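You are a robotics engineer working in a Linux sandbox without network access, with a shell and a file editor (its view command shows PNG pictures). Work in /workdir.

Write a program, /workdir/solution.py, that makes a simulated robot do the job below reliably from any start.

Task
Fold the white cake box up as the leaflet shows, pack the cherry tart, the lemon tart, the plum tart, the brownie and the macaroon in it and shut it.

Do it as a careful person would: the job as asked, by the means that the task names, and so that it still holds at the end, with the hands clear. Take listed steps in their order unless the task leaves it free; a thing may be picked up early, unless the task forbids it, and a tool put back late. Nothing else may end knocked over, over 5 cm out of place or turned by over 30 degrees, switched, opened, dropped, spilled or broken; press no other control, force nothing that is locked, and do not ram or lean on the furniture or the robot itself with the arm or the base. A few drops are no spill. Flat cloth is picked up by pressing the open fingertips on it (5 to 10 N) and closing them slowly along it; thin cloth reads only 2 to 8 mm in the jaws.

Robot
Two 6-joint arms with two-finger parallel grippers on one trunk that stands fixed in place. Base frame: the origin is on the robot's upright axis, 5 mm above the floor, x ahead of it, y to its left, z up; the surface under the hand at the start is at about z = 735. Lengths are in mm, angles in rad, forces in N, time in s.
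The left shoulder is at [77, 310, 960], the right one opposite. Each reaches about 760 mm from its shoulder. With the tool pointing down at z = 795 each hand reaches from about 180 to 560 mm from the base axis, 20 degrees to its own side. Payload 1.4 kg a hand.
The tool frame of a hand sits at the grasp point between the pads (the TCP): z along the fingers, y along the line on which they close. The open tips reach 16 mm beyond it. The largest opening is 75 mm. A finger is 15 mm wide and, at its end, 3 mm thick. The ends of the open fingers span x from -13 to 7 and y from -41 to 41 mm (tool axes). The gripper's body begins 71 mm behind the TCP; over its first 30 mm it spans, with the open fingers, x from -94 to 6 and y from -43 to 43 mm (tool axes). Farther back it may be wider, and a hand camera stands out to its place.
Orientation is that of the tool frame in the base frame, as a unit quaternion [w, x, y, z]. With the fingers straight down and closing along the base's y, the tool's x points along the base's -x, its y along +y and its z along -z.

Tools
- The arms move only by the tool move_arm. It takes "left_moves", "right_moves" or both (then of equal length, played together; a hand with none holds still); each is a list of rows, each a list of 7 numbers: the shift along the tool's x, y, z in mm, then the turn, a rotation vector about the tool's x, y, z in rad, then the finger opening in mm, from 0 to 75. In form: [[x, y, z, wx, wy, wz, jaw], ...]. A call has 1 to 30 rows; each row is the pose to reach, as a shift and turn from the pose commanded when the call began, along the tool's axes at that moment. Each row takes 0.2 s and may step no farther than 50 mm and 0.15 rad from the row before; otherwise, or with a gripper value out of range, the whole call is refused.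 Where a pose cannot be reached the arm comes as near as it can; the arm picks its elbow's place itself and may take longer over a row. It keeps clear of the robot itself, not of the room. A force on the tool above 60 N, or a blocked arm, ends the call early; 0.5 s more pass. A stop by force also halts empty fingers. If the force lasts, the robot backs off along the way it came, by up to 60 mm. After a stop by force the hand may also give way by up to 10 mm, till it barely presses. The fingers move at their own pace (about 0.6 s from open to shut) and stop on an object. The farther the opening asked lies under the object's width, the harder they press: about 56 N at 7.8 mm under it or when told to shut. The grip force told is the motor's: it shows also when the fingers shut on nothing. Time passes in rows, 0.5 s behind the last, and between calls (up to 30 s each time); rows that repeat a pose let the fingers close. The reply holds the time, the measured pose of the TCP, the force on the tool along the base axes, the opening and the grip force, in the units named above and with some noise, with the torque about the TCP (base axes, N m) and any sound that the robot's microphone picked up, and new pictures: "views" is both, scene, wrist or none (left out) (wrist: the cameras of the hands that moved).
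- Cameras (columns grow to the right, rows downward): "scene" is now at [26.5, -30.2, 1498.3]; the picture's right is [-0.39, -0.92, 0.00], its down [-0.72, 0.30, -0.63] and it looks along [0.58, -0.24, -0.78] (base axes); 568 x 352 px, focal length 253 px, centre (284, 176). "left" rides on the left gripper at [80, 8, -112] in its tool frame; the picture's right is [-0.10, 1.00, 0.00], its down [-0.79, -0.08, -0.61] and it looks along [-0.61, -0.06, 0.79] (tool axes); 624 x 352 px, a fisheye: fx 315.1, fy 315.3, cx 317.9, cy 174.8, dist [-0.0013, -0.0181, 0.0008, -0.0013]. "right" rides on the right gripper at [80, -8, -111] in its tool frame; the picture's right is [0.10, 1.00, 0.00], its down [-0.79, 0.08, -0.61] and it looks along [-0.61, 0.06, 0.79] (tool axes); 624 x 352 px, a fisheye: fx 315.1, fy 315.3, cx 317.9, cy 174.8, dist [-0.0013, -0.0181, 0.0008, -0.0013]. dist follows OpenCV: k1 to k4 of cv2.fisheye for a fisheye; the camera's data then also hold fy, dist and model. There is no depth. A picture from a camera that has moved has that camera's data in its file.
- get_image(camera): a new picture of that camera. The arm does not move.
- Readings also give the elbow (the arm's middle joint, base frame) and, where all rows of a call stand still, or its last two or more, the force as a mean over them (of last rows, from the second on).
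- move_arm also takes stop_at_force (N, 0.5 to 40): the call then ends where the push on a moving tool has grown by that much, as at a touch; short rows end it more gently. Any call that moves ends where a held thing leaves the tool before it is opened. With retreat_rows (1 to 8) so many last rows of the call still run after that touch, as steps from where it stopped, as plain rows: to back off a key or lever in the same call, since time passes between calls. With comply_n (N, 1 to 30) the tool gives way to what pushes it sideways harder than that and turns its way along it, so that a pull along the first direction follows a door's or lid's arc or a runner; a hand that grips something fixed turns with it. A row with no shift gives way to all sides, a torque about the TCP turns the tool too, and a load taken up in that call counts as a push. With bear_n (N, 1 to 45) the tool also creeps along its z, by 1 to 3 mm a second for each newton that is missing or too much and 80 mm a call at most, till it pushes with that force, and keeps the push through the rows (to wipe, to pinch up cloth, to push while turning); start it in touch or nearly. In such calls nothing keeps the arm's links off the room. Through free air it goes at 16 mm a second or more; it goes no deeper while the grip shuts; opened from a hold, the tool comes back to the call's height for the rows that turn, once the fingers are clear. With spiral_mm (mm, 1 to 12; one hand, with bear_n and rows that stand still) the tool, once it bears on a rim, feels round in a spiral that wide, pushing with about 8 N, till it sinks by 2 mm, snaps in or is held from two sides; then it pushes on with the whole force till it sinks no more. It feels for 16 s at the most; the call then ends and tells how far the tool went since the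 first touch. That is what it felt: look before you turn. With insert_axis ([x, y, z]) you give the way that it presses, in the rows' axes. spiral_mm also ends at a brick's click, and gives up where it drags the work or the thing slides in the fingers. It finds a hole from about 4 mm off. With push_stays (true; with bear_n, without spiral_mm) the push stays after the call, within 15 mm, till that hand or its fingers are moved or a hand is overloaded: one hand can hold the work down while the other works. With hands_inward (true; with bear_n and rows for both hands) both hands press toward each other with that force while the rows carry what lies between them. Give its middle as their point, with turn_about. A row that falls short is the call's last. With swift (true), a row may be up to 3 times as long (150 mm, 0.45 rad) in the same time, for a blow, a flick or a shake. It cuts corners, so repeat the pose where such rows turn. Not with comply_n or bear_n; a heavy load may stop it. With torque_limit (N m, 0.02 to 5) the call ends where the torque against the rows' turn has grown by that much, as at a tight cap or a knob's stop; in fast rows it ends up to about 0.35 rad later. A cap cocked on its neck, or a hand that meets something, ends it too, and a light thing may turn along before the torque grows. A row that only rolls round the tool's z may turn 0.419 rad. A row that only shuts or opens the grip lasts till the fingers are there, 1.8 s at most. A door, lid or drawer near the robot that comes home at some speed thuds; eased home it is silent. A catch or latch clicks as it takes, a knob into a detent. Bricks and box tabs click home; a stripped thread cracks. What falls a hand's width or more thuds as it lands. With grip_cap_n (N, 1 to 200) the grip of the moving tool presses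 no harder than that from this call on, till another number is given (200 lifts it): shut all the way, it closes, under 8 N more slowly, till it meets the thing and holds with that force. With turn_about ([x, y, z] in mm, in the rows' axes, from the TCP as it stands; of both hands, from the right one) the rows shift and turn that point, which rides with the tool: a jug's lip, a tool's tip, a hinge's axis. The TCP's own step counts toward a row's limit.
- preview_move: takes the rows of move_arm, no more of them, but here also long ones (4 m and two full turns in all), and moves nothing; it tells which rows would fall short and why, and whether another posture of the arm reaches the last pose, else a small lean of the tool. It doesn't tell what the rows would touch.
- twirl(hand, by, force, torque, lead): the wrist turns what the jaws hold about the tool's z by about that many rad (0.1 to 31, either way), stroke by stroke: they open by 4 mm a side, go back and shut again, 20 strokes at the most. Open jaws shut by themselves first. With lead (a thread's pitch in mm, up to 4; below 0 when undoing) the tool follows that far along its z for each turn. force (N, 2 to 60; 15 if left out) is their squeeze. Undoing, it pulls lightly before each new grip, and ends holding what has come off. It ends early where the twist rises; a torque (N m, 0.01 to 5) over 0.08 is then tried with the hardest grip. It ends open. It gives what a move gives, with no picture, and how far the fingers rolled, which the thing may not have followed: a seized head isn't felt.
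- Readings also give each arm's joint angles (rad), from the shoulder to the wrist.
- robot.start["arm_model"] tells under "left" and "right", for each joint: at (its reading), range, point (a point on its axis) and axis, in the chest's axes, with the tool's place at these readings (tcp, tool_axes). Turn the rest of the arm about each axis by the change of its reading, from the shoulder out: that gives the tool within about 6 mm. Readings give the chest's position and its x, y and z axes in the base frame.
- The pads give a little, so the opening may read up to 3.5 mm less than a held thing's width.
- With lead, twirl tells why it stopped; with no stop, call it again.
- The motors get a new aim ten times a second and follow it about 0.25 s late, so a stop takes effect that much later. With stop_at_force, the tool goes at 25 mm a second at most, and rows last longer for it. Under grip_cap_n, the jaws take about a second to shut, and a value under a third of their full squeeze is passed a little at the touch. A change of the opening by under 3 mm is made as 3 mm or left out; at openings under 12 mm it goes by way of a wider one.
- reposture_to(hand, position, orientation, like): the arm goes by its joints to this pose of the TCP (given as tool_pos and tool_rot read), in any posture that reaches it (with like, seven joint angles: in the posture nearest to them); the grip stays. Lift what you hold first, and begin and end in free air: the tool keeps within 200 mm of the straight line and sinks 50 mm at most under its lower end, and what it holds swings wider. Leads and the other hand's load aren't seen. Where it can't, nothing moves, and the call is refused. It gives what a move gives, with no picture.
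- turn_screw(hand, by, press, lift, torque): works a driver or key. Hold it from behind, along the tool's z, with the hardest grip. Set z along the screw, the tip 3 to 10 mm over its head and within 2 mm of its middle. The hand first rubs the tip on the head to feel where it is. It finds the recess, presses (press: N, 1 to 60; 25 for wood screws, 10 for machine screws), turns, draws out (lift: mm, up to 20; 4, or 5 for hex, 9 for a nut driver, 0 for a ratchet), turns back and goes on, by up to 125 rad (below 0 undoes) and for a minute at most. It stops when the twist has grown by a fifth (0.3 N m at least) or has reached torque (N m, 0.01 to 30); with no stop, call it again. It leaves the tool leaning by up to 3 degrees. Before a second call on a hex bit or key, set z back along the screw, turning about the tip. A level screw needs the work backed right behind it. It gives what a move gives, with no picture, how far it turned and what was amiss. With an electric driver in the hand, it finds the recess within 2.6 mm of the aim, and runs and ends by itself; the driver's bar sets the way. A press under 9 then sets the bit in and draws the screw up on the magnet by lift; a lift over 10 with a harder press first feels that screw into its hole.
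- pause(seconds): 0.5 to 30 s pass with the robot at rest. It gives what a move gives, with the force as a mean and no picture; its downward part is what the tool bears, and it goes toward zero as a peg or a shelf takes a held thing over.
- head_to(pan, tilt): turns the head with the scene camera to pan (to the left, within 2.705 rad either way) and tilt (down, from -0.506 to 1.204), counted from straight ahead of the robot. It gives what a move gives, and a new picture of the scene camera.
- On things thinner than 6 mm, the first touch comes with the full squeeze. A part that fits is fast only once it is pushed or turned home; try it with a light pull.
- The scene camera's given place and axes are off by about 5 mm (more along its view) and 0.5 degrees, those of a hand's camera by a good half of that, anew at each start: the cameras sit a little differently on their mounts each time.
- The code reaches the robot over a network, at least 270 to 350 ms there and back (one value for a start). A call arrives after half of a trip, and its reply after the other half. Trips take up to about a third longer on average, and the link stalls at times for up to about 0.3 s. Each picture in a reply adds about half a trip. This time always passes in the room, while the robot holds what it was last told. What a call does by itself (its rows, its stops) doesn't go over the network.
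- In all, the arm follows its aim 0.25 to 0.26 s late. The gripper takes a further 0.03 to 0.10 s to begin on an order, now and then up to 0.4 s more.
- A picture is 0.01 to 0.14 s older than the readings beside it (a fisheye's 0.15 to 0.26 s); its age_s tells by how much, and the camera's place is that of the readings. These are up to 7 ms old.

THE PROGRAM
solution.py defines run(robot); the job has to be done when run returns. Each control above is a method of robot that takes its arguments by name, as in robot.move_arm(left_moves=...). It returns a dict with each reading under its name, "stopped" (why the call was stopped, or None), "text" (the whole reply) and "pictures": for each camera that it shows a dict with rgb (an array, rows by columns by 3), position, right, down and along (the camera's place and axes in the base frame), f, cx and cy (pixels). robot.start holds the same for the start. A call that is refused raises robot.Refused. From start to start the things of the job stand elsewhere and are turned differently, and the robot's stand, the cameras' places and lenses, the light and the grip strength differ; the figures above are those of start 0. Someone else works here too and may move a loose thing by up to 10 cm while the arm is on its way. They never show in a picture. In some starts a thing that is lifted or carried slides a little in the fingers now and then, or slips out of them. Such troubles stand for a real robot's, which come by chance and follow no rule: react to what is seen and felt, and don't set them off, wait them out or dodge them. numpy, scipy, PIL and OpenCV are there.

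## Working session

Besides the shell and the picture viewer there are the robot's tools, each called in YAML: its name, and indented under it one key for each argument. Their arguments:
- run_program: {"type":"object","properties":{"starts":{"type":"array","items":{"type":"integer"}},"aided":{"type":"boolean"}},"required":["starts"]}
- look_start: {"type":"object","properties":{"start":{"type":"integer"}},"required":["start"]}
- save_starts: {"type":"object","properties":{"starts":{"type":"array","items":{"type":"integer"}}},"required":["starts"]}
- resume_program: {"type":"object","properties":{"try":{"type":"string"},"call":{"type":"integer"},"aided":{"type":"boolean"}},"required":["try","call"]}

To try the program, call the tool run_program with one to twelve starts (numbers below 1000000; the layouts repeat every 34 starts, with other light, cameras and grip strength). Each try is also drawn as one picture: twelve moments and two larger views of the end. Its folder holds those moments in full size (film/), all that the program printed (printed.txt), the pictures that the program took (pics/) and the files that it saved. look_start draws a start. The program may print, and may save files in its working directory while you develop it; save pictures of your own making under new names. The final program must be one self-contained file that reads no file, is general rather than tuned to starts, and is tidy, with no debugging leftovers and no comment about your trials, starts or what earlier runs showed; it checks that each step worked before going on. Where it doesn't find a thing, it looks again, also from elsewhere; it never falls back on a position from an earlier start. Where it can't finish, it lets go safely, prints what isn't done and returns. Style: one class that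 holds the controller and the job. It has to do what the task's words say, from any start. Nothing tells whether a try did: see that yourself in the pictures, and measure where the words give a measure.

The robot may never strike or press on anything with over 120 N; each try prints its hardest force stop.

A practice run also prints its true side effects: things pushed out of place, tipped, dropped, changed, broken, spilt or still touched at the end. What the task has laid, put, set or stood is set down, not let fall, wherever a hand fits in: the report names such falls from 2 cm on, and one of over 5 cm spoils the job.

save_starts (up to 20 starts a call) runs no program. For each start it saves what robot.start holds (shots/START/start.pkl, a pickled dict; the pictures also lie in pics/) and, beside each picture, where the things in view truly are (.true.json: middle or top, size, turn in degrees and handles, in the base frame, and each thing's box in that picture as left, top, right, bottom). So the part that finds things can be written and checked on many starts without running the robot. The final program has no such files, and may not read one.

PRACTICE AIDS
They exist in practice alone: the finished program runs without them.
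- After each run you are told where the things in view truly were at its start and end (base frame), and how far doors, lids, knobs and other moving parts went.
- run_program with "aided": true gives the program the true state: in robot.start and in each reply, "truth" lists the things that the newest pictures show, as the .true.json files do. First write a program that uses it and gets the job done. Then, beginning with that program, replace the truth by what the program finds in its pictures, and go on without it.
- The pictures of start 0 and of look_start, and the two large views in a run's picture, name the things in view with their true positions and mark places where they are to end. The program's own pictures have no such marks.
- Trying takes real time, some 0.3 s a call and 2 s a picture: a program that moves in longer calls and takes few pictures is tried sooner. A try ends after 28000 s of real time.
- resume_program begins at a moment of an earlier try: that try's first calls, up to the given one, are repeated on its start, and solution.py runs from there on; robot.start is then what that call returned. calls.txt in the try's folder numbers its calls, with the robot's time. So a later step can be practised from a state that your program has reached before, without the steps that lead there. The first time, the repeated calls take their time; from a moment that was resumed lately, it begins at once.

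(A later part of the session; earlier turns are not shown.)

```bash
cd /workdir && cat dev/p4_fold.py
```

```text
    # ------------------------------------------------------------------ placing fingers at a crease

    def crease(self, name, along=0.):
        """A frame on the underside of a panel's crease: x along it, y away from the parent, z up from the parent."""
        parent, point, away, _ = PANELS[name]
        R = np.array([[away[1], -away[0], 0], [*away, 0], UP]).T
        return self.box() @ self.panel_poses()[parent] @ pose(R, [*point, 0]) @ pose(p=[along, 0, 0])

    @staticmethod
    def fingertip(frame, stance, point, tilt, jaw, force=(0, 0), offset=0.):
        """The end of the fingers at a point (out, up) from a crease, exerting a force (out, up) there.

        The jaws close across the crease, and the tilt raises the outer finger. The offset tells how far
        outward from the middle of the jaws the point lies.
        """
        R = about([1, 0, 0], tilt)
        point, force = np.array([stance.along, *point]), frame[:3, 1:3] @ force
        M = (frame @ pose(R @ about([0, 1, 0], -stance.flip * stance.pitch), point + .1 * abs(stance.pitch) * R[:, 2])
             @ pose(np.diag([-stance.flip, stance.flip, -1.]), [0, -offset, 0]) @ pose(p=-TIP))
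        return Way(M, float(np.clip(jaw, 0, 75)), np.r_[force, np.cross(apply(frame, point) - M[:3, 3], force)])

    def astride(self, frame, stance, inset, tilt, jaw, height=0., press=0.):
        """The inner fingertip on the card inside a crease, the outer one beyond it."""
        return self.fingertip(frame, stance, (-inset - 2.5, CARD + height), tilt, jaw, (0, -press), -jaw / 2 - 2.5)

    @staticmethod
    def stances(hands, alongs, pitches):
        """All stances of these kinds, those from early in each list first."""
        stances = [Stance(*kind) for kind in product(hands, (1, -1), alongs, pitches)]
        return sorted(stances, key=lambda s: 3 * hands.index(s.hand) + .7 * alongs.index(s.along) + 2 * pitches.index(s.pitch))

    def hover(self, hand, make):
        """Brings a hand to the waypoint that make() gives and looks, till the box is seen to have stayed."""
        for _ in range(4):
            way = make()
            self.see(self.travel(hand, way.pose, way.jaw, hold=2, views='both', grip=200))
            if np.linalg.norm(gap(way.pose, make().pose) * [1, 1, .3, 100, 100, 100]) < 15:
                return
        raise Trouble('the box keeps moving')

    # ------------------------------------------------------------------ bending a flap against a braced finger

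    def profile(self, name):
        """Length and angle of a flap out to the corner that a finger takes; how far out and up the flap reaches."""
        poses = self.panel_poses()
        to_crease = inverse(self.crease(name)) @ self.box()
        chain = {'top': ('top', 'inner'), 'front': ('front', 'top', 'inner')}.get(name, (name,))
        ends = [apply(to_crease @ poses[part], [*(np.add(PANELS[part][1], LENGTH[part] * np.array(PANELS[part][2]))), CARD / 2])
                for part in chain]
        y, z = ends[int(name == 'top' or name == 'front' and self.angle(name) < FLAT)][1:] - [0, CARD / 2]
        return np.hypot(y, z), np.degrees(np.arctan2(z, y)), max(0., *(end[1] for end in ends)), max(end[2] for end in ends)

    @staticmethod
    def stroke(length, inset, start, target):
        """Tilts, jaw openings and flap angles of a stroke.

        The hand first rolls the flap up without sliding on its edge; if the flap is then steep enough
        to slide, the jaws close on to the target.
        """
        def edge(angle, tilt):
            """The opening at which the outer finger touches the flap, and how far up the finger its edge lies."""
            root = polar(CARD / 2, angle - 90 - tilt) + polar(inset + 2.5, -tilt) + polar(CARD / 2, -90 - tilt)
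            end = root + polar(length, angle - tilt)
            at_tip = root[0] + (end[0] - root[0]) * np.clip(-root[1] / (end[1] - root[1] + 1e-9), 0, 1)
            return max(end[0], at_tip if angle > 90 else 0) - 2.5, end[1]

        first = -np.degrees(np.arctan2(CARD, length + inset + 6)) if start < FLAT else 0.
        path, angle, grip = [], start, edge(start, first)[1]
        for tilt in np.linspace(first, TILT, 9):
            while angle < min(target, 88 + tilt) and edge(angle + .5, tilt)[1] <= grip:
                angle += .5
            path.append((tilt, edge(angle, tilt)[0], angle))
        if angle > STEEP:
            path += [(TILT, edge(step, TILT)[0], step) for step in np.linspace(angle, target, int(abs(target - angle) / 9) + 2)[1:]]
        return path

    def flap_stance(self, name):
        frame, points = self.crease(name), self.obstacles(box=False)

        def room(stance):
            at = partial(self.astride, frame, stance, 36)
            ways = [self.astride(frame, stance, 22, -4, 75, press=PRESS), at(TILT, 18, press=PRESS),
                    at(TILT, 60, press=PRESS), at(0, 75, 75)]
            return self.room(stance.hand, ways, points)

        alongs = {'side': (0, -25, 25, -50, 50), 'wing': (0, -25, 25), 'flap': (0, -25, 25)}.get(name[:4], (0,))
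        return self.roomiest(self.stances(('right', 'left'), alongs, (0, 12, -12, 22)), room)

    def balance(self, hand, at, tilt):
        """Rolls the pressing hand till both fingertips bear on what is under them."""
        step, last = 1.8, 0
        for _ in range(6):
            force, moment = self.reading[hand + '_ft_force'][2], 1000 * np.array(self.reading[hand + '_moment'])
            axis = unit(gap(at(0, 75).pose, at(10, 75).pose)[3:])
            off = moment @ axis / (75 * max(force, 10)) + .07
            step /= 2 if off * last < 0 else 1
            if abs(off) < .2 or step < .4:
                break
            tilt, last = tilt + step * np.clip(off, -.6, .6), off
            self.move(**{hand: [at(tilt, 75, press=PRESS)]}, hold=1)
        return tilt

    def bend(self, name, stance, target):
        """One stroke on a flap, which stays held. Returns the angle planned and the maker of the waypoints."""
        def plan():
            length, start, extent, height = self.profile(name)
            inset = min(36., 68 - extent)
            path = self.stroke(length, inset, max(0., start), target + start - self.angle(name))
            at = partial(self.astride, self.crease(name), stance, inset)
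            return path, at, at(0, 75, max(height + 20, 58))

        hand = stance.hand
        if np.linalg.norm(gap(self.goal[hand].pose, plan()[2].pose) * [1, 1, .3, 100, 100, 100]) > 25:
            self.hover(hand, lambda: plan()[2])
        path, at, above = plan()
        tilt = 1.3 * path[0][0]
        ways = [above, at(tilt, 75, 5), at(tilt, 75, -1)._replace(speed=30), at(tilt, 75, press=PRESS)]
        ways = [way._replace(speed=way.speed or 100) for way in ways]
        if tilt:
            self.move(**{hand: ways}, hold=1)
            tilt, ways = self.balance(hand, at, tilt), []
        _, last_jaw, last_angle = path[-1]
        reached = last_angle - path[0][2] + self.angle(name)
        through, flat = reached > target - 3, self.angle(name) < FLAT
        for step, jaw, angle in [(tilt, *path[0][1:])] * 4 + path[1:]:
            pinch = jaw - (9 + flat * step / 4) * (angle < last_angle - 5 or not through)
            ways.append(at(step, jaw, press=PRESS)._replace(jaw=float(np.clip(pinch, last_jaw * through, 75))))
        self.move(**{hand: ways}, speed=45, hold=8 if through else 1, grip=19 if flat else 13)
        return reached, at

    def unbend(self, hand, at, height):
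        """Lets a bent flap go, rises and takes pictures."""
        jaw = self.reading[hand + '_gripper_width']
        ways = [at(TILT - 4, min(jaw + 15, 75), press=PRESS), at(TILT / 2, min(max(jaw + 15, 65), 75), press=PRESS / 2),
                at(0, 75, press=8), at(0, 75, 3), at(0, 75, height)]
        return self.move(**{hand: ways}, speed=90, hold=2, grip=200, views='both')

    def fold_flap(self, name, stance):
        """Strokes a flap till it is seen to rest steeply enough."""
        target, enough = FOLDS[name.rstrip('RL')]
        self.calibrate(stance.hand)
        self.park(OTHER[stance.hand])
        for _ in range(6):
            if self.angle(name) < enough:
                reached, at = self.bend(name, stance, target)
                reply = self.unbend(stance.hand, at, 90 if name == 'front' else 65)
                self.loosen(**{name: (max(self.angle(name), SET * (min(reached, 145) - FLEX)), 8)})
                self.see(reply, name)
        if self.angle(name) < enough:
            raise Trouble('a flap springs back too far')

    # ------------------------------------------------------------------ holding the card down

    def holding(self, hold, height=0., press=0.):
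        """Both open fingertips on the card, or at a height above it."""
        frame = self.box() @ pose(about(UP, hold.heading), [hold.u, hold.v, CARD])
        return self.fingertip(frame, Stance(hold.hand, -1, 0, hold.pitch), (0, height), 0, 75, (0, -press))

    def hold_down(self, hold):
        at = partial(self.holding, hold)
        self.hover(hold.hand, lambda: at(65))
        self.move(**{hold.hand: [at(65), at(6), at(-1)._replace(speed=30), at(0, PRESS)]}, speed=100, hold=1)

    def lift_off(self, hand):
        """Stops pressing, opens the jaws if they grip, and parks the hand."""
        way, width = self.goal[hand], self.reading[hand + '_gripper_width']
        jaw = min(width + 18, 75.) if width > 3 else way.jaw
        if way.push.any() or jaw > way.jaw + 3:
            self.move(**{hand: [way._replace(jaw=jaw), way._replace(jaw=jaw, push=way.push / 6), Way(way.pose, jaw)]}, hold=1)
        self.park(hand)

    # ------------------------------------------------------------------ the ears

    def ear_ways(self, name, stance):
        """The back of the inner finger hooks the ear round, the jaws pinch it to its side wall and let it go."""
        side = PANELS[name][0]
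        frame, sense = self.crease(side), -np.prod(np.sign(PANELS[name][1]))
        flare = LENGTH[side] * np.cos(np.radians(np.clip(self.angle(side), 75, 90)))

        def at(inner, outer, beyond, height=12):
            return self.astride(frame, stance._replace(along=sense * (83.2 + beyond)), inner, 0, inner + outer, height)

        pinch = 6.5 if name.startswith('bear') else 22.5
        path = finer([(-17 - flare, 29 + flare, 36), (2 - flare, 10 + flare, 36), (20, 10 + flare, 30), (33, 9 + flare, 5),
                      (28, 4, -18), (pinch, 1.5, -28)], 3)
        away = finer([path[-1], (30, 2, -24), (52, 2, -20)], 3)
        return (at(*path[0], 62), [at(*point) for point in path],
                [at(*point) for point in away] + [at(52, 16, -20), at(52, 16, -20, 62), at(37, 38, 5, 75)])

    def ear_stances(self, name):
        """A stance at the ear for one hand, and a hold on the card for the other."""
        points, ways, holds = self.obstacles(box=False), {}, {}
        aside = -45 * np.sign(PANELS[name][1][0])
        places = {'left': (-60, -115) if name.startswith('bear') else (-162,),
                  'right': (190,) if name.startswith('bear') else (60, 115)}
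        for hand, heading in zip(HANDS, (-90, 90)):
            options = [Hold(hand, u, v, heading + turn, pitch)
                       for pitch, u, v, turn in product((38, 25), (0, aside), places[hand], (0, -30, 30)) if v > -160 or not turn]
            holds[OTHER[hand]] = options
        alone, chosen = {}, {}

        def hold_room(stance, hold):
            held = self.holding(hold, 0, PRESS)
            if hold not in alone:
                alone[hold] = self.room(hold.hand, [held, self.holding(hold, 65)], points)
            return min(alone[hold], self.room(stance.hand, ways[stance], points, held) - 8) if alone[hold] > 0 else alone[hold]

        def room(stance):
            above, sweep, away = self.ear_ways(name, stance)
            ways[stance] = [away[-3], away[-1], *sweep[::5], above]
            least = self.room(stance.hand, ways[stance], points)
            if least > 0:
                least, chosen[stance] = self.roomiest(holds[stance.hand], partial(hold_room, stance))
            return least

        least, stance = self.roomiest(self.stances(('right', 'left'), [0], (20, 10, 30, 0)), room)
        return least, (chosen.get(stance), stance)

    def fold_ear(self, name, choice):
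        hold, stance = choice
        hand, enough = stance.hand, 85 if name.startswith('bear') else 66
        for each in HANDS:
            self.calibrate(each)
        self.park(hand)
        self.hold_down(hold)
        for _ in range(3):
            if self.angle(name) < enough:
                self.hover(hand, lambda: self.ear_ways(name, stance)[0])
                above, sweep, away = self.ear_ways(name, stance)
                self.move(**{hand: [above] + sweep}, speed=60, hold=5, grip=10)
                reply = self.move(**{hand: away}, speed=80, hold=2, grip=200, views='both')
                self.loosen(**{name: (enough + 8, 8)})
                self.see(reply, PANELS[name][0], name)
        if self.angle(name) < enough:
            raise Trouble('an ear springs back too far')
        self.park(hand)
        self.lift_off(hold.hand)

    # ------------------------------------------------------------------ the front wall

    def roll_ways(self, stance):
        """With the outer fingertip braced on the table before the wall, the inner finger rolls the inner wall over."""
        frame = self.crease('front')

        def at(lean, jaw, height=0., press=0., out=8.5):
            return self.fingertip(frame, stance, (out, height), -lean, jaw, (0, -press), jaw / 2 + 2.5)

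        path = finer([(56, 75), (48, 67), (40, 57), (32, 47), (25, 37), (18, 27), (15, 20)], 3)
        return (at(56, 75, 40, out=62), [at(56, 75, 8), at(56, 75, -1)._replace(speed=30), at(56, 75, press=20)],
                [at(*point, press=20) for point in path])

    def upright(self, stance):
        """The room and the stance for the same hand when it stands upright over the front wall."""
        return self.roomiest([stance._replace(pitch=stance.pitch + more) for more in (0, 8, 16, 24)], lambda option: min(
            self.ease(stance.hand, self.fingertip(self.crease('front'), option, (-4, z), 0, 40)) for z in (4, 70)))

    def roll_stances(self):
        """Stances of the hand that holds the front wall up and of the one that rolls the inner wall over."""
        frame, points = self.crease('front'), self.obstacles(box=False)

        def room(pair):
            holder, roller = pair
            at = partial(self.astride, frame, holder, 34)
            held = at(TILT + 4, 52, press=PRESS)
            least = self.room(holder.hand, [held, at(0, 75, press=PRESS), at(0, 75, 90)], points)
            if least < 0:
                return least
            above, _, roll = self.roll_ways(roller)
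            return min(least, self.room(roller.hand, [above, *roll[::9]], points, held), self.upright(roller)[0])

        return self.roomiest([(holder, roller) for roller in self.stances(['left'], (45, -45), (0, 12, 24))
                              for holder in self.stances(['right'], [-50 * np.sign(roller.along)], (12, 0, 22))], room)

    def roll_over(self, pair):
        holder, roller = pair
        hand = roller.hand
        if self.angle('inner') > 75:
            return
        self.park(hand)
        _, held = self.bend('front', holder, FOLDS['front'][0])
        self.loosen(front=(82, 6), fearR=(93, 6), fearL=(93, 6))
        above = self.roll_ways(roller)[0]
        self.see(self.travel(hand, above.pose, 75., hold=2, views='both'), 'front', 'top')
        if self.angle('front') < 68:
            raise Trouble('the front wall is not held up')
        above, land, roll = self.roll_ways(roller)
        self.move(**{hand: [above] + land}, speed=80, hold=1)
        self.move(**{hand: roll}, speed=35, hold=3, grip=13)
        self.move(**{holder.hand: [held(TILT, 68, press=PRESS), held(TILT, 68, press=6), held(TILT, 68, 4), held(TILT, 68, 70)]},
                  speed=80, grip=200)
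        self.loosen(front=(89, 2), top=(78, 5), inner=(101, 5), sideR=(89, 2), sideL=(89, 2), fearR=(90, 1), fearL=(90, 1))
        self.park(holder.hand)
        at = partial(self.fingertip, self.crease('front'), self.upright(roller)[1])
        self.move(**{hand: [at((-10, 4), -2, 18, (0, -6)), at((-10, 7), 0, 18)]}, speed=40, hold=1)
        self.move(**{hand: [at((-5, 8), 0, 0)]}, hold=5, grip=200)
        closed = self.reading[hand + '_gripper_width'] < 18
        reply = self.move(**{hand: [at((-5, 8), 0, 40)] * 3 + [at((-5, 70), 0, 40)]}, speed=80, hold=2, views='both')
        self.see(reply, *(() if closed else ('front', 'inner')))
        if not closed:
            raise Trouble('the inner wall did not go down')

    def press_ways(self, hold):
        """Both fingertips press the top of the double wall down."""
        at = partial(self.holding, hold)
        return [at(72), at(47), at(41)._replace(speed=25), *[at(41, 28)] * 3, at(41), at(72)]

    def squeeze_ways(self, stance):
        """The jaws squeeze the double wall, bear down on it and rock it."""
        at = partial(self.fingertip, self.crease('front'), stance)
        low, high = (-3.4, 8), (-3.4, 70)
        return [at(high, 0, 40), at(low, 0, 40), *[at(low, 0, 0)] * 6, *(at(low, tilt, 0, (0, -20)) for tilt in (0, 10, 10, 10, 0)),
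                at(low, 0, 0), *[at(low, 0, 40)] * 3, at(high, 0, 40)]

    def lock_stances(self):
        points = self.obstacles(box=False)
        kinds = {self.press_ways: [Hold(hand, 0, -81.5, heading, pitch) for pitch in (10, 20, 30) for hand in HANDS for heading in (-90, 90)],
                 self.squeeze_ways: self.stances(HANDS, [0], (0, 12, 24))}
        best = {ways: self.roomiest(options, lambda option: self.room(option.hand, ways(option)[::4], points))
                for ways, options in kinds.items()}
        return min(room for room, _ in best.values()), [(ways, option) for ways, (_, option) in best.items()]

    def lock(self, choices):
        """Works the double wall till both its tabs have been heard to click."""
        for ways, option in choices * 2:
            if self.clicks < 2:
                self.park(OTHER[option.hand])
                self.hover(option.hand, lambda: ways(option)[0])
                self.see(self.move(**{option.hand: ways(option)}, speed=70, hold=2, views='both'))
        if self.clicks < 2:
            raise Trouble('the tabs did not click home')

    # ------------------------------------------------------------------ the back wall

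    def raise_ways(self, stance):
        """A shut fingertip gets under the far end of the lid, swings it up about the back crease and lets it back."""
        at = partial(self.fingertip, self.crease('back'), stance, tilt=-50, jaw=0)
        path = finer([(236, 2.2), (208, 2.5), (205, 30), (180, 60), (180, 91), (180, 91), (180, 58), (190, 24)], 5)
        return [at((240, 60))] + [at(polar(*point)) for point in path] + [at((245, 75))]

    def raise_stances(self):
        points = self.obstacles(box=False)
        least, stance = self.roomiest(self.stances(['right'], (0, 30, -30), (12, 0, 24)),
                                      lambda option: self.room('right', self.raise_ways(option)[::5], points))
        if least < 0:
            return least, None
        upright = self.raise_ways(stance)[21]
        holds = [Hold('left', 0, v, heading, 28) for v in (30, 0) for heading in (-90, -60, -30)]
        own, hold = self.roomiest(holds, lambda option: self.room(
            'left', [self.holding(option, 0, PRESS), self.holding(option, 65)], points, upright))
        return min(least, own), (hold, stance)

    def raise_back(self, choice):
        hold, stance = choice
        self.park('right')
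        self.hold_down(hold)
        self.hover('right', lambda: self.raise_ways(stance)[0])
        reply = self.move(right=self.raise_ways(stance), speed=80, hold=2, views='both')
        self.loosen(back=(38, 8))
        self.see(reply, 'back')
        if self.angle('back') < 22:
            raise Trouble('the back wall did not come up')
        self.park('right')
        self.lift_off('left')
```

```bash
cd /workdir && cat dev/p5_plan.py dev/p7_shut.py dev/p8_job.py; cat dev/dbg.py dev/fake.py; cat dev/mk.sh dev/fk.sh
```

```text
    # ------------------------------------------------------------------ moving the box to where the arms reach

    @staticmethod
    def laid(places, points):
        """Points of the box frame, seen from above, for each place (x, y, yaw) of the box."""
        spots = (places[:, 0] + 1j * places[:, 1])[:, None] + np.exp(1j * places[:, 2:]) * (points[:, 0] + 1j * points[:, 1])
        return np.dstack([spots.real, spots.imag])

    def footing(self, places):
        """For places of the box: how far it keeps from other things, and how far its floor and all of it are on the table."""
        points = apply(inverse(self.box()), self.box_points())[:, :2]
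        hull = points[ConvexHull(points).vertices]
        outline = cells(self.laid(places, finer([*hull, hull[0]], 6)))
        floor = cells(self.laid(places, np.array(PANELS['floor'][3])))
        return sample(self.free, outline).min(1), sample(self.table, floor).min(1), sample(self.table, outline).min(1)

    def slide_path(self, target):
        """Places along the shortest clear way for the box to the target; None if there is none."""
        middle = apply(inverse(self.box()), self.box_points()).mean(0, keepdims=True)
        ends = np.array([self.x[PLACE], target])
        ends[:, :2] = self.laid(ends, middle)[:, 0]
        turn, paths = wrapped(target[2] - self.x[5]), []
        for by in [turn] + [turn - 2 * np.pi * np.sign(turn)] * int(abs(turn) > 2):
            ends[1, 2] = ends[0, 2] + by
            for dx, dy, share in product(range(-120, 121, 30), range(-120, 121, 30), (.5, .1, .9)):
                via = np.array([*ends[:, :2].mean(0) + [dx, dy], ends[0, 2] + by * share])
                paths.append(finer([ends[0], via, ends[1]], 6 + int(4 * abs(turn))))
        paths = np.array(sorted(paths, key=lambda path: np.linalg.norm(np.diff(path, axis=0) * [1, 1, 150], axis=1).sum()))
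        places = paths.reshape(-1, 3)
        places[:, :2] = self.laid(places, -middle)[:, 0]
        free, floor, _ = (part.reshape(len(paths), -1) for part in self.footing(places))
        clear = (free.min(1) > min(free[0, 0] - 1, 12)) & (floor.min(1) > min(floor[0, 0] - 1, -60))
        return places.reshape(paths.shape)[clear.argmax()] if clear.any() else None

    def pinching(self, grip, place, height=18, jaw=0):
        """The jaws upright round a wall of the box, if that lay at the place."""
        name, stance = grip
        x = self.x.copy()
        x[PLACE] = place
        return self.fingertip(self.box(x) @ inverse(self.box()) @ self.crease(name), stance,
                              (-3.4 if name == 'front' else 1, height), 0, jaw)

    def slide_grip(self, path):
        """The wall and stance by which the box gets farthest along a path, and that part of the path."""
        points, best = self.obstacles(box=False), (1, None)
        own = self.box_points()
        at_first = np.vstack([points, own[own[:, 2] > self.x[2] + 75], self.contents()])
        walls = [name for name in ('sideR', 'sideL', 'front') if self.angle(name) > 70]
        for stance, name in product(self.stances(('right', 'left'), (0, 35, -35), (0, 15, 28)), walls):
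            if self.room(stance.hand, [self.pinching((name, stance), path[0], z, 44) for z in (18, 70)], at_first) > 3:
                count = 0
                while count < len(path) and self.room(
                        stance.hand, [self.pinching((name, stance), path[count], z) for z in (18, 70)], points) > 3:
                    count += 1
                best = max(best, (count, (name, stance)), key=lambda item: item[0])
                if count == len(path):
                    break
        return best[1], path[:best[0]]

    def slide(self, target):
        """Takes the box by a standing wall and slides it to a place, with new grips as they are needed."""
        for _ in range(6):
            if np.linalg.norm(target[:2] - self.x[:2]) < 8 and abs(wrapped(target[2] - self.x[5])) < .05:
                return
            path = self.slide_path(target)
            grip, path = (None, None) if path is None else self.slide_grip(path)
            if grip is None:
                break
            hand, at = grip[1].hand, partial(self.pinching, grip)
            self.calibrate(hand)
            self.park(OTHER[hand])
            self.hover(hand, lambda: at(self.x[PLACE], 70, 44))
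            if np.linalg.norm(path[0, :2] - self.x[:2]) > 10:
                continue
            here, there = self.x[PLACE], path[-1]
            self.move(**{hand: [at(here, 70, 44), at(here, 18, 44), at(here)]}, speed=80, hold=5, grip=25)
            if self.reading[hand + '_gripper_width'] > 14:
                raise Trouble('the jaws did not close on the wall')
            self.move(**{hand: [at(place) for place in path[1:]]}, speed=70, hold=2)
            self.x[PLACE] = there
            self.see(self.move(**{hand: [at(there, 18, 44)] * 3 + [at(there, 70, 44)]}, speed=80, hold=2, grip=200, views='both'))
        raise Trouble('the box cannot be slid to where the arms reach it')

    def drag(self, step):
        """Draws the flat blank under a fingertip to the nearest place where the step has ample room."""
        shifts = np.array(sorted(product(range(-120, 121, 15), range(-120, 121, 15), [0]), key=np.linalg.norm))[1:]
        places = self.x[PLACE] + shifts
        free, floor, _ = self.footing(places + 10 * unit(shifts))
        shift = next((shift + 10 * unit(shift) for shift, place, clear in zip(shifts, places, np.minimum(free, floor))
                      if clear > 15 and self.prospects(place, [step]) > 1.4), None)
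        if shift is None:
            raise Trouble('there is no place at which the arms reach the flat box')
        points = self.obstacles(box=False)

        def ways(option):
            hand, lean = option
            spot = self.box_points().mean(0) + (CARD / 2 + .1 * lean) * UP
            R, force = self.downward(hand, spot, lean=lean), -12 * UP

            def at(offset, push=0 * UP):
                return Way(pose(R, spot + offset - R @ TIP), 0., np.r_[push, np.cross(R @ TIP, push)])

            return [at(60 * UP), at(5 * UP), at(-UP)._replace(speed=30), at(0, force), at(0, force + 4 * unit(shift)),
                    at(shift, force + 4 * unit(shift)), at(shift, force), at(shift + 3 * UP), at(shift + 70 * UP)]

        room, option = self.roomiest(product(('right', 'left'), (20, 35, 45)), lambda each: self.room(each[0], ways(each), points))
        if room < 0:
            raise Trouble('the flat box is out of reach')
        hand = option[0]
        self.calibrate(hand)
        self.hover(hand, lambda: ways(option)[0])
        reply = self.move(**{hand: ways(option)}, speed=60, hold=2, views='both')
        self.x[PLACE] += shift
        self.loosen(20, 8)
        self.see(reply)

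    def prospects(self, place, steps):
        """For how many of the steps in a row there is room with the box at a place; the fraction tells how much."""
        saved, least, count = self.x, AMPLE, 0
        self.x = saved.copy()
        self.x[PLACE] = place
        for step in steps:
            room = step.plan()[0]
            if room < ENOUGH + 5:
                break
            least, count = min(least, room), count + 1
        self.x = saved
        return count and count + least / AMPLE / 2

    def best_place(self, steps):
        """A free place for the box at which the most steps can be done; None if the first can be done nowhere."""
        shifts = np.array(list(product(range(-75, 136, 15), range(-225, 126, 25), np.radians(range(-40, 41, 8)))))
        places = WORKPLACE + shifts
        free, floor, whole = self.footing(places)
        cost = ((shifts / [30, 60, .22]) ** 2).sum(1) + np.clip(20 - whole, 0, 60) / 12
        places = places[[i for i in np.argsort(cost) if free[i] > 18 and floor[i] > 8]]
        best, few = (0, None), [*places[:24], *places[24:300:8], *places[300::25]]
        for count, place in enumerate([*few, *places[24:]]):
            if best[0] > len(steps) or best[0] and count >= len(few):
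                break
            merit = self.prospects(place, steps)
            if merit > best[0] and self.slide_path(place) is not None:
                best = (merit, place)
        return best[1]

    def make_room(self, steps):
        """Moves the box if the first of the steps lacks room. Returns how the hands stand for that step."""
        room, choice = steps[0].plan()
        if room < ENOUGH:
            if max(self.angle('sideR'), self.angle('sideL')) < 70:
                self.drag(steps[0])
            elif (place := self.best_place(steps)) is not None:
                self.slide(place)
            room, choice = steps[0].plan()
        if room < 0:
            raise Trouble('the arms do not reach')
        return choice

    # ------------------------------------------------------------------ shutting

    def behind(self, stance, point, lean=60, force=(0, 0), finger=1):
        """The lower (1) or upper (-1) fingertip of a wide open hand at a point (out, up) from the back crease."""
        return self.fingertip(self.crease('back'), stance, point, -lean, 75, force, finger * 37.5)

    def before(self, stance, point, force=(0, 0)):
        """The tip of a shut hand at a point (out, up) from the front crease."""
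        return self.fingertip(self.crease('front'), stance, point, -45, 0, force)

    def lid_ways(self, stance):
        """The upper finger swings the lid over while the lower one comes to stand behind the box; follows it; leaves."""
        at = partial(self.behind, stance)
        arc = finer([(190, min(self.angle('back') + .8 * self.angle('lid') - 8, 62)), (170, 62), (80, 90)], 5)
        swing = [at(polar(*arc[0]) + [70, z], finger=-1) for z in (40, 0)] + [at(polar(*point), finger=-1) for point in arc]
        swing += [at((18, 8), force=(-1.5, 0)), at((2, 5), force=(-2, -1.5)), at((2, 2), force=(-2, -4))._replace(speed=30),
                  at((2, 2), force=(-2, -18))]
        return swing, [at((2, 2), lean, (-2, -18)) for lean in (55, 50, 45, 41)], [at((2, 2), 41), at((30, 80), 45), at((90, 130), 45)]

    def shut_stances(self):
        points, chosen = self.obstacles(box=False), {}

        def room(rear):
            swing, follow, leave = self.lid_ways(rear)
            least = self.room('right', [*swing[::3], follow[-1], leave[-1]], points)
            if least > 0:
                own, chosen[rear] = self.roomiest(self.stances(['left'], (0, 25, -25), (8, 0, 18, 28)), lambda front: self.room(
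                    'left', [self.before(front, point) for point in ((12, 24), (25, 130), (-40, 175), (-30, 43))], points, follow[-1]))
                least = min(least, own)
            return least

        least, rear = self.roomiest(self.stances(['right'], (0, 25, -25), (12, 0, 22)), room)
        return least, (chosen.get(rear), rear)

    def on_flap(self, distance, off=0.):
        """The point (out, up) from the front crease that lies off the flap's outer face, at a distance from its crease."""
        point = [0, PANELS['flap'][1][1] + distance, -off]
        return apply(inverse(self.crease('front')) @ self.box() @ self.panel_poses()['flap'], point)[1:]

    def is_shut(self):
        return self.angle('back') > 80 and self.angle('back') + self.angle('lid') > 177

    def shut(self, choice):
        """One hand swings the lid over and stops the box; the other tucks the flap in and presses the lid home."""
        front, rear = choice
        at = partial(self.before, front)
        if self.is_shut():
            return
        self.hover('right', lambda: self.lid_ways(rear)[0][0])
        self.hover('left', lambda: at((25, 60)))
        self.move(left=[at((12, 24)), at((2, 24))], speed=60, hold=1)
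        swing, follow, leave = self.lid_ways(rear)
        self.move(right=swing, speed=60, hold=2)
        self.loosen(back=(90, 2), lid=(max(46, self.angle('lid')), 6))
        self.see(self.move(left=[at((10, 26)), at((30, 70)), at((25, 130))], speed=80, hold=2, views='both'), 'lid', 'flap')
        self.move(left=[at(self.on_flap(20, 25) + [25, 0]), at(self.on_flap(18, 12)), at(self.on_flap(18)),
                        at((-10, 82), (-2, -1.2))], speed=60)
        for push in range(4):
            was = self.box()
            reply = self.move(left=[at((-15 - 2 * push, 66), (-3, -1.2))], speed=40, hold=3, views='both')
            self.loosen(8, 2, back=(86, 3), lid=(77, 4), flap=(82, 8))
            self.see(reply, 'lid', 'flap')
            if self.on_flap(LENGTH['flap'])[0] < -5 and np.linalg.norm(gap(was, self.box())) < 6:
                break
        else:
            raise Trouble('the flap did not bend in behind the front wall')
        self.move(left=[at((-15, 45), (-3, -1.5))], speed=50, hold=2)
        self.move(right=follow, speed=60, hold=2)
        self.move(left=[at((-4, 50)), at((5, 60)), at((0, 90)), at((-30, 90)), at((-30, 45)), at((-30, 43), (0, -4))], speed=60, hold=3)
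        self.move(left=[at((-30, 46)), at((20, 110))], speed=60)
        self.see(self.move(right=leave, left=[at((25, 110))], speed=60, hold=8, views='both'), 'back', 'lid')
        if not self.is_shut():
            raise Trouble('the lid does not stay down')

    # ------------------------------------------------------------------ the job

    def steps(self):
        def flap(what, name):
            return Step(what, [name], partial(self.flap_stance, name), partial(self.fold_flap, name))

        def ear(what, name):
            return Step(f'fold the {what} ear in', [PANELS[name][0], name], partial(self.ear_stances, name), partial(self.fold_ear, name))

        sides = [flap('fold the right side up', 'sideR'), flap('fold the left side up', 'sideL')]
        return [*sorted(sides, key=lambda step: -min(step.plan()[0], ENOUGH)),
                ear('right back', 'bearR'), ear('left back', 'bearL'), ear('right front', 'fearR'), ear('left front', 'fearL'),
                flap('crease the top of the front wall', 'top'), flap('fold the front wall up', 'front'),
                Step('roll the inner wall over', ['front', 'top', 'inner'], self.roll_stances, self.roll_over),
                Step('lock the tabs', [], self.lock_stances, self.lock),
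                flap('fold the right wing in', 'wingR'), flap('fold the left wing in', 'wingL'), flap('fold the flap in', 'flap'),
                Step('fold the back wall up', ['back'], self.raise_stances, self.raise_back),
                *(Step(f'pack the {kind}', [], partial(self.pack_stances, kind), partial(self.pack, kind)) for kind in PASTRIES),
                Step('shut the lid', ['back', 'lid', 'flap'], self.shut_stances, self.shut)]

    def let_go(self):
        """Takes both hands off the work and parks them."""
        for hand in sorted(HANDS, key=lambda each: np.linalg.norm(self.goal[each].push[:3])):
            try:
                self.lift_off(hand)
            except (Trouble, self.robot.Refused) as trouble:
                print(f'The {hand} hand could not be parked: {trouble}.')

    def look_again(self, creases):
        """After a failure: sets the arms' commands anew, which a stop may have shifted, and finds how the box is now."""
        for hand in HANDS:
            tool = self.forward(hand, self.aim[hand])[0]
            self.call('reposture_to', hand=hand, position=tool[:3, 3].tolist(), like=np.insert(self.aim[hand], 2, 0).tolist(),
                      orientation=np.roll(Rotation.from_matrix(tool[:3, :3]).as_quat(), 1).tolist())
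        hand = HANDS[self.failures % 2] if len(self.calibrated) > 1 else 'right'
        self.see(self.travel(hand, self.vantage(hand, self.x[:3], 290), 75., hold=2, views='both'), *creases)

    def attempt(self, steps):
        """Does the first of the steps, with further tries if it fails. Tells whether it is done."""
        for self.failures in range(4):
            try:
                if self.failures:
                    self.look_again(steps[0].creases)
                steps[0].do(self.make_room(steps))
                return True
            except (Trouble, self.robot.Refused) as trouble:
                self.failed(steps[0], trouble)
        return False

    def failed(self, step, trouble):
        print(f'A try to {step.what} failed: {trouble}.')
        self.let_go()

    def work(self):
        try:
            self.survey()
        except (Trouble, self.robot.Refused) as trouble:
            print(f'Nothing is done: {trouble}.')
        else:
            steps = self.steps()
            while steps and self.attempt(steps):
                steps.pop(0)
            print(f'Not done: {", ".join(step.what for step in steps)}.' if steps else 'The box is folded, packed and shut.')
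        self.let_go()
import pickle, time, sys, copy, traceback
np.set_printoptions(precision=1,suppress=True,linewidth=220)
TN={'right front ear':'fearR','left front ear':'fearL','right back ear':'bearR','left back ear':'bearL','right side':'sideR','left side':'sideL','front wall':'front','wall top':'top','inner wall':'inner','back wall':'back','lid':'lid','lid flap':'flap','right lid wing':'wingR','left lid wing':'wingL'}
def FAKE(s): return type(s.robot).__name__=='Fake'
def short(c):
    if isinstance(c,Stance): return f'{c.hand[0]}{c.flip:+d}/{c.along:.0f}/{c.pitch}'
    if callable(c): return c.__name__[:5]
    if isinstance(c,(tuple,list)): return '('+' '.join(map(short,c))+')'
    return f'{c:.0f}' if isinstance(c,float) else str(c)
class Dev(CakeBoxPacker):
    def __init__(s,robot):
        s.log=[]; s.truth={}; s.tt={}; s.ncall=0; s.lines=[]; s.left=None
        super().__init__(robot)
        if 'STATE' in globals():
            import base64,zlib; st=pickle.loads(zlib.decompress(base64.b64decode(STATE))); s.__dict__.update(st); s.goal={h:Way(*g) for h,g in s.goal.items()}; s.reading.update(robot.start if not FAKE(s) else {})
        s.note(robot.start); s.log.append(('start',robot.start,None))
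    def say(s,*a):
        s.lines.append(f'{s.ncall:3d} '+' '.join(map(str,a)))
    def state(s):
        d={k:copy.deepcopy(v) if k not in('table','free','scenery','board') else v for k,v in s.__dict__.items() if k not in('robot','log','rims','skin','hulls','goal','reading','lines')}
        d['goal']={h:tuple(g) for h,g in s.goal.items()}; d['reading']={k:v for k,v in s.reading.items() if k not in('pictures','truth','text')}; return d
    def note(s,r):
        for t in r.get('truth',[]):
            n=t['name'].replace('white cake box ',''); n=TN.get(n,n); s.truth[n]=t; s.tt[n]=s.ncall
    def call(s,name,**a):
        pre=s.state(); r=super().call(name,**a); s.ncall+=1; s.note(r)
        stack=[f.name for f in traceback.extract_stack()[:-1] if f.name not in('move','call','travel','<lambda>')]
        s.log.append((name,r,dict(pre=pre,n=s.ncall,args=a,tag='/'.join(stack[-3:]))))
        for l in r['text'].split('\n'):
            if ('reach' in l or 'heard' in l) and not r['stopped']: s.say('!!',l[:150],stack[-1])
        if r['stopped']: s.say('!! stopped',r['stopped'],stack[-1])
        return r
    def errors(s):
        b=s.truth.get('white cake box'); out=''
        if s.tt.get('white cake box')==s.ncall:
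            e=s.x[:3]+[0,0,1.5]-b['centre']; y=np.degrees(wrapped(s.x[5]-np.radians(b['yaw'])))
            if abs(e).max()>4.5 or abs(y)>1.5 or b['tilt']: out+=f" ERR box{e} {y:.1f} t{b['tilt']}"
        for n in NAMES[1:]:
            if s.tt.get(n)==s.ncall and abs(s.truth[n]['now']-s.angle(n))>(5 if n not in('top','inner') else 8): out+=f" ERR {n} {s.angle(n):.0f}/{s.truth[n]['now']:.0f}"
        return out
    def see(s,reply,*changed):
        if FAKE(s):
            if 'inner' not in changed and s.angle('inner')>70: s.clicks=2
            if changed==('back','lid'): s.loosen(back=(88,1),lid=(93,1))
            if changed==('lid','flap') and s.angle('lid')>70: s.loosen(flap=(90,1))
            return np.ones((2,len(NAMES)))*30
        s.log[-1][2]['see']=(s.x.copy(),s.P.copy(),changed,dict(s.mount)); was=s.x[PLACE]
        t=super().see(reply,*changed); d=s.x[PLACE]-was; d[2]=np.degrees(d[2]); e=s.errors(); q=t[0].sum()/t[1].sum()
        if changed or e or q<.72 or abs(d).max()>5: s.say('  see',f'{q:.2f}',*(f'{n}={s.angle(n):.0f}' for n in changed),f'moved {d}' if abs(d).max()>3 else '',e)
        return t
    def bend(s,name,st,target):
        r=super().bend(name,st,target); s.say(f"  bend {name} plan {r[0]:.0f} jaw {s.goal[st.hand].jaw:.0f} w {s.reading[st.hand+'_gripper_width']:.0f} g {s.reading[st.hand+'_grasp_force']}"); return r
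    def find_fingertips(s,h,p):
        ok=super().find_fingertips(h,p); s.say('  tips',h,ok,s.mount[h]); return ok
    def make_room(s,steps):
        s.left=len(steps); t=time.process_time(); c=super().make_room(steps); s.say(steps[0].what.upper(),short(c),f'room {steps[0].plan()[0]:.0f} cpu {time.process_time()-t:.0f}'); return c
    def slide(s,target):
        s.say('SLIDE',s.x[PLACE]*[1,1,57.3],'->',target*[1,1,57.3]); super().slide(target)
    def drag(s,step):
        a=s.x[PLACE]; super().drag(step); s.say('DRAG',a*[1,1,57.3],'->',s.x[PLACE]*[1,1,57.3])
    def slide_grip(s,path):
        g,p=super().slide_grip(path); s.say('  grip',short(g),len(p),'of',len(path)); return g,p
    def failed(s,step,t):
        s.say('FAIL',str(t)[:110],[f'{f.name}:{f.lineno}' for f in traceback.extract_tb(t.__traceback__)][1:]); s.let_go()
    def note_pastry(s,kind,place):
        super().note_pastry(kind,place); t=s.truth.get(kind)
        if t and s.tt[kind]==s.ncall and not FAKE(s) and s.ncall>8:
            e=place-[*t['centre'][:2],t['foot_top_z'][0],t['yaw']]; e[3]=(e[3]+45)%90-45 if kind=='brownie' else 0
            if abs(e[:3]).max()>18 or traceback.extract_stack()[-2].name=='find_near': s.say('  ',kind,'in' if kind in s.packed else 'at',place[:2].round(),'err',e.round(),'tilt',t['tilt'])
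    def find_near(s,hand,reply,kind,place):
        if FAKE(s): return s.note_pastry(kind,place)
        super().find_near(hand,reply,kind,place)
    def find_pastries(s,view):
        if not(FAKE(s) and s.ncall>4): super().find_pastries(view)
    def survey(s):
        if 'STATE' not in globals(): super().survey()
    def steps(s): return super().steps()[-(s.left or 99):]
    def overlay(s,name,pic,x=None,k=2):
        x=s.x if x is None else x; mask=s.hidden(name,pic)
        im=cv2.resize(pic['rgb'],None,fx=k,fy=k,interpolation=cv2.INTER_CUBIC)
        cs,_=cv2.findContours(cv2.resize(mask.astype(np.uint8),None,fx=k,fy=k),cv2.RETR_LIST,cv2.CHAIN_APPROX_NONE); cv2.drawContours(im,cs,-1,(0,0,255),1)
        idx,P,uv,n,w=s.view_of_rims(name,pic,mask,x)
        if len(idx):
            way,st=s.edges_near(s.whiteness(pic),mask,uv,n,3)
            for p,g in zip(uv,(st>.2)&(abs(way)<1.5)): cv2.circle(im,tuple(int(v) for v in (p+.5)*k),1,(0,255,0) if g else (255,0,0),-1)
        return im
    def save(s):
        open('notes.txt','w').write('\n'.join(s.lines)+'\n')
        if not FAKE(s): s.log.append(('end',{},dict(pre=s.state(),n=s.ncall+1))); pickle.dump(s.log,open('log.pkl','wb'))
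def run(robot):
    s=getattr(robot,'Dev',Dev)(robot) if type(robot).__name__=='Fake' else Dev(robot)
    try: exp(s)
    except Exception as e: s.say('EXC',repr(e),[f'{f.name}:{f.lineno}' for f in traceback.extract_tb(e.__traceback__)][2:])
    s.say('END t',round(s.reading['t']),'cpu',round(time.process_time())); s.save(); return s
"""kinematic stand-in for the robot, to catch slips in the code before a real try"""
import sys,pickle,copy; sys.path.insert(0,'/workdir'); sys.path.insert(0,'/workdir/dev')
import numpy as np, json, os
import solution as S
import glob
def scene_reply(n):
    f=f'/workdir/shots/{n%34}/parked.pkl'
    if not os.path.exists(f):
        for g in sorted(glob.glob('/workdir/runs/0[5-9]*/log.pkl')+glob.glob('/workdir/runs/[1-9]*/log.pkl')):
            if int(g.split('start')[1].split('/')[0])%34==n%34:
                r=[r for k,r,e in pickle.load(open(g,'rb')) if k=='head_to']
                if r: pickle.dump(r[0],open(f,'wb')); break
    return pickle.load(open(f,'rb'))
class FDev(S.Dev):
    def calibrate(s,h): pass
class Fake:
    Dev=FDev
    def head_to(s,**k): return {**s.rep(),'pictures':scene_reply(s.n)['pictures']}
    get_image=head_to
    class Refused(Exception): pass
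    fake=True
    def __init__(s,n):
        s.n=n; n%=34; s.cap={}
        s.start=pickle.load(open(f'/workdir/shots/{n}/start.pkl','rb'))
        s.start['truth']=[t for c in('scene','left','right') for t in json.load(open(f'/workdir/shots/{n}/pics/000_{c}.true.json'))['things']]
        s.r={k:v for k,v in s.start.items() if k!='pictures'}; s.k=S.CakeBoxPacker(s); s.T={h:s.k.forward(h,s.k.aim[h])[0] for h in S.HANDS}; s.a=dict(s.k.aim); s.r['t']=0.
        if hasattr(S,'STATE'):
            import base64,zlib; st=pickle.loads(zlib.decompress(base64.b64decode(S.STATE))); s.r=dict(st['reading'],text='',stopped=None); s.T={h:s.k.forward(h,st['aim'][h])[0] for h in S.HANDS}; s.a=dict(st['aim'])
    def rep(s): return {**s.r,'pictures':{}}
    def move_arm(s,views=None,**kw):
        for h in S.HANDS:
            rows=kw.get(h+'_moves')
            if not rows: continue
            s.cap[h]=kw.get('grip_cap_n',s.cap.get(h))
            assert len(rows)<=30; prev=np.eye(4); n=len(rows)
            for r in rows:
                M=S.pose(S.rotation(r[3:6]),r[:3]); g=S.gap(prev,M); prev=M
                assert np.linalg.norm(g[:3])<=50 and np.linalg.norm(g[3:])<=.15,g
                assert 0<=r[6]<=75
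                S.SPAN+=[[-.06],[.06]]; q=s.k.solve(h,s.T[h]@M); S.SPAN-=[[-.06],[.06]]
                assert q is not None; s.a[h]=np.clip(s.a[h],q-S.JOINT_LAG,q+S.JOINT_LAG)
            s.T[h]=s.T[h]@M; s.r[h+'_joint angles']=np.insert(s.a[h],2,0).tolist(); s.r[h+'_tool_pos']=s.k.forward(h,s.a[h])[0][:3,3].tolist(); s.r[h+'_gripper_width']=max(r[6],40*(s.cap.get(h)==2.5))
        s.r['t']+=n*.2+.9
        return s.rep()
    def __getattr__(s,n): return lambda **k: s.rep()
if __name__=='__main__':
    os.chdir('/tmp')
    for a in sys.argv[1:]:
        f=Fake(int(a)); s=S.run(f); print('== start',a); print('\n'.join(l for l in s.lines if not any(w in l for w in os.environ.get('HIDE','  bend').split(','))))
#!/bin/bash
# mk.sh [expfile] [run folder, call number to resume after]
cd /workdir; cat dev/p[0-9]*_*.py dev/dbg.py > dev/lib.py; cat dev/lib.py ${1:-dev/exp.py} > solution.py
if [ -n "$2" ]; then python3 - "$2" "$3" >> solution.py <<'P'
import sys,pickle,base64,zlib
L=pickle.load(open(sys.argv[1]+'/log.pkl','rb')); e=[e for _,_,e in L if e and e['n']==int(sys.argv[2])+1][0]
print('STATE=%r'%base64.b64encode(zlib.compress(pickle.dumps(e['pre']))))
P
fi
python3 -c "import solution"
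#!/bin/bash
# compact fake runs, two at a time
cd /workdir; export OMP_NUM_THREADS=1 OPENBLAS_NUM_THREADS=1
printf '%s\n' "$@" | xargs -P2 -I{} sh -c 'python3 dev/fake.py {} > /tmp/fk_{}.txt 2>&1'
for n in "$@"; do echo "== $n: $(grep -E 'SLIDE|EXC|grip|END|Error|DRAG' /tmp/fk_$n.txt | sed 's/  */ /g' | tr '\n' ';' | cut -c1-${W:-420})"; done
```

```bash
cd /workdir && python3 - <<'P'
import re
f='dev/p6_pack.py'; s=open(f).read()
s=s.replace("np.dstack([GRID, level, 0 * level])[self.table > 0], {}","np.dstack([GRID, level, 0 * level])[::2, ::2][self.table[::2, ::2] > 0], {}")
open(f,'w').write(s)
P
dev/mk.sh; time W=600 dev/fk.sh 5 0; cat /tmp/fk_5.txt | cut -c1-200
```

```text
== 5:  31 SLIDE [ 430.9 -169.6 199.4] -> [ 415. -125. 185.]; 31 grip (sideR r+1/0/0) 15 of 15;164 SLIDE [ 415. -125. 185.] -> [415. -75. 177.];164 grip (sideR r+1/0/0) 13 of 13;190 END t 755 cpu 57;
== 0:  53 SLIDE [ 450.2 -250.8 178.6] -> [ 460. -150. 201.]; 53 grip (sideR r+1/0/0) 15 of 15;100 SLIDE [ 460. -150. 201.] -> [460. -75. 177.];100 grip (sideR r+1/0/0) 15 of 15;161 END t 624 cpu 202;
The box is folded, packed and shut.
== start 5
  2 FOLD THE RIGHT SIDE UP r-1/-25/0 room 20 cpu 0
 11 FOLD THE LEFT SIDE UP r-1/50/0 room 14 cpu 0
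 21 FOLD THE RIGHT BACK EAR IN ((left -45 -60 -90 38) r-1/0/20) room 28 cpu 0
 31 SLIDE [ 430.9 -169.6  199.4] -> [ 415. -125.  185.]
 31   grip (sideR r+1/0/0) 15 of 15
 36 FOLD THE LEFT BACK EAR IN ((left 45 -115 -90 25) r+1/0/20) room 25 cpu 36
 47 FOLD THE RIGHT FRONT EAR IN ((right 0 115 90 38) l-1/0/20) room 37 cpu 0
 56 FOLD THE LEFT FRONT EAR IN ((right 0 60 90 38) l+1/0/30) room 17 cpu 0
 64 CREASE THE TOP OF THE FRONT WALL r+1/0/12 room 22 cpu 0
 73 FOLD THE FRONT WALL UP r+1/0/0 room 34 cpu 0
 78 ROLL THE INNER WALL OVER (r+1/-50/12 l+1/45/0) room 11 cpu 0
 88 LOCK THE TABS ((press (left 0 -82 -90 10)) (squee l+1/0/12)) room 43 cpu 0
 88 FOLD THE RIGHT WING IN r-1/-25/0 room 19 cpu 0
 96 FOLD THE LEFT WING IN r+1/0/0 room 29 cpu 0
103 FOLD THE FLAP IN r-1/0/0 room 36 cpu 0
109 FOLD THE BACK WALL UP ((left 0 0 -90 28) r-1/0/24) room 29 cpu 0
121 PACK THE CHERRY TART (left (371 206 758 -15 25) (416 -131 749 -55 25)) room 38 cpu 0
128 PACK THE LEMON TART (right (450 205 758 45 44) (358 -95 749 125 44)) room 18 cpu 1
137 PACK THE PLUM TART (right (531 204 758 60 52) (466 -85 749 65 48)) room 16 cpu 1
147 PACK THE BROWNIE (left (410 132 758 5 35) (473 -167 749 -55 35)) room 15 cpu 1
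155 PACK THE MACAROON (left (498 134 758 -15 35) (365 -177 749 -115 35)) room 14 cpu 1
164 SLIDE [ 415. -125.  185.] -> [415. -75. 177.]
164   grip (sideR r+1/0/0) 13 of 13
170 SHUT THE LID (l+1/-25/8 r-1/0/22) room 10 cpu 2
170 FAIL there is no clear way for the right hand ['shut:1705', 'hover:977', 'travel:562', 'route:557']
175 SHUT THE LID (l+1/-25/8 r-1/0/22) room 10 cpu 1
190 END t 755 cpu 57
real	3m32.532s
user	4m18.815s
sys	0m0.418s
```

```bash
cd /workdir && cat /tmp/fk_0.txt | cut -c1-200 | tail -22
```

```text
 32 FOLD THE LEFT BACK EAR IN ((left 0 -115 -60 38) r+1/0/30) room 8 cpu 1
 44 FOLD THE RIGHT FRONT EAR IN ((right 0 60 90 38) l-1/0/30) room 23 cpu 0
 53 SLIDE [ 450.2 -250.8  178.6] -> [ 460. -150.  201.]
 53   grip (sideR r+1/0/0) 15 of 15
 57 FOLD THE LEFT FRONT EAR IN ((right 0 60 60 38) l+1/0/30) room 23 cpu 9
 65 CREASE THE TOP OF THE FRONT WALL r+1/0/0 room 37 cpu 0
 74 FOLD THE FRONT WALL UP r+1/0/0 room 38 cpu 0
 79 ROLL THE INNER WALL OVER (r+1/50/22 l-1/-45/12) room 12 cpu 1
 90 LOCK THE TABS ((press (right 0 -82 -90 10)) (squee l-1/0/0)) room 23 cpu 0
 90 FOLD THE RIGHT WING IN r+1/25/-12 room 19 cpu 0
100 SLIDE [ 460. -150.  201.] -> [460. -75. 177.]
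100   grip (sideR r+1/0/0) 15 of 15
104 FOLD THE LEFT WING IN r+1/0/0 room 23 cpu 6
112 FOLD THE FLAP IN r-1/0/0 room 40 cpu 0
118 FOLD THE BACK WALL UP ((left 0 0 -90 28) r-1/0/12) room 30 cpu 0
129 PACK THE CHERRY TART (left (750 150 746 -15 59) (460 -81 737 -3 48)) room 8 cpu 0
137 PACK THE LEMON TART (left (738 72 746 -15 59) (511 -125 737 -33 48)) room 4 cpu 59
146 FAIL the arms do not reach ['make_room:1850', 'make_room:1461']
152 FAIL the arms do not reach ['make_room:1850', 'make_room:1461']
156 FAIL the arms do not reach ['make_room:1850', 'make_room:1461']
160 FAIL the arms do not reach ['make_room:1850', 'make_room:1461']
161 END t 624 cpu 202
```

```bash
cd /workdir && python3 - <<'P'
f='dev/p6_pack.py'; s=open(f).read()
s=s.replace("return 2.5 * min(self.room(hand, ways, points)","return 3.5 * min(self.room(hand, ways, points)").replace("min(own, 2.5 * self.room(hand, self.carrying","min(own, 3.5 * self.room(hand, self.carrying")
open(f,'w').write(s)
f='dev/p7_shut.py'; s=open(f).read()
s=s.replace("""            return
        self.hover('right', lambda: self.lid_ways""","""            return
        self.park(*HANDS)
        self.hover('right', lambda: self.lid_ways""")
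open(f,'w').write(s)
P
dev/mk.sh; time W=600 dev/fk.sh 5 13; grep -E "PACK|SHUT|FAIL" /tmp/fk_5.txt /tmp/fk_13.txt | cut -c1-200
```

```text
== 5:  31 SLIDE [ 430.9 -169.6 199.4] -> [ 415. -125. 185.]; 31 grip (sideR r+1/0/0) 15 of 15;164 SLIDE [ 415. -125. 185.] -> [415. -75. 177.];164 grip (sideR r+1/0/0) 13 of 13;186 END t 747 cpu 51;
== 13:  11 SLIDE [ 378.6 -142.6 180.3] -> [ 415. -125. 185.]; 11 grip (sideL r+1/0/0) 13 of 13;164 SLIDE [ 415. -125. 185.] -> [415. -50. 185.];164 grip (sideR r+1/0/0) 13 of 13;186 END t 747 cpu 47;
/tmp/fk_5.txt:121 PACK THE CHERRY TART (left (371 206 758 -15 25) (416 -131 749 -55 25)) room 53 cpu 0
/tmp/fk_5.txt:128 PACK THE LEMON TART (right (450 205 758 45 44) (466 -85 749 65 44)) room 25 cpu 1
/tmp/fk_5.txt:137 PACK THE PLUM TART (right (531 204 758 60 52) (358 -95 749 125 48)) room 22 cpu 1
/tmp/fk_5.txt:146 PACK THE BROWNIE (left (410 132 758 5 35) (473 -167 749 -55 35)) room 21 cpu 0
/tmp/fk_5.txt:155 PACK THE MACAROON (left (498 134 758 -15 35) (365 -177 749 -115 35)) room 19 cpu 0
/tmp/fk_5.txt:170 SHUT THE LID (l+1/-25/8 r-1/0/22) room 10 cpu 2
/tmp/fk_13.txt:121 PACK THE CHERRY TART (left (306 178 754 -45 25) (416 -131 745 -55 25)) room 31 cpu 0
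/tmp/fk_13.txt:128 PACK THE LEMON TART (right (334 252 754 60 44) (466 -85 745 65 44)) room 21 cpu 1
/tmp/fk_13.txt:137 PACK THE PLUM TART (right (362 326 754 60 52) (358 -95 745 125 48)) room 21 cpu 1
/tmp/fk_13.txt:146 PACK THE BROWNIE (left (388 186 754 5 35) (473 -167 745 -55 35)) room 21 cpu 0
/tmp/fk_13.txt:155 PACK THE MACAROON (left (420 273 754 0 35) (365 -177 745 -115 35)) room 19 cpu 0
/tmp/fk_13.txt:170 SHUT THE LID (l+1/25/0 r-1/0/22) room 11 cpu 2
real	0m54.629s
user	1m38.432s
sys	0m0.255s
```

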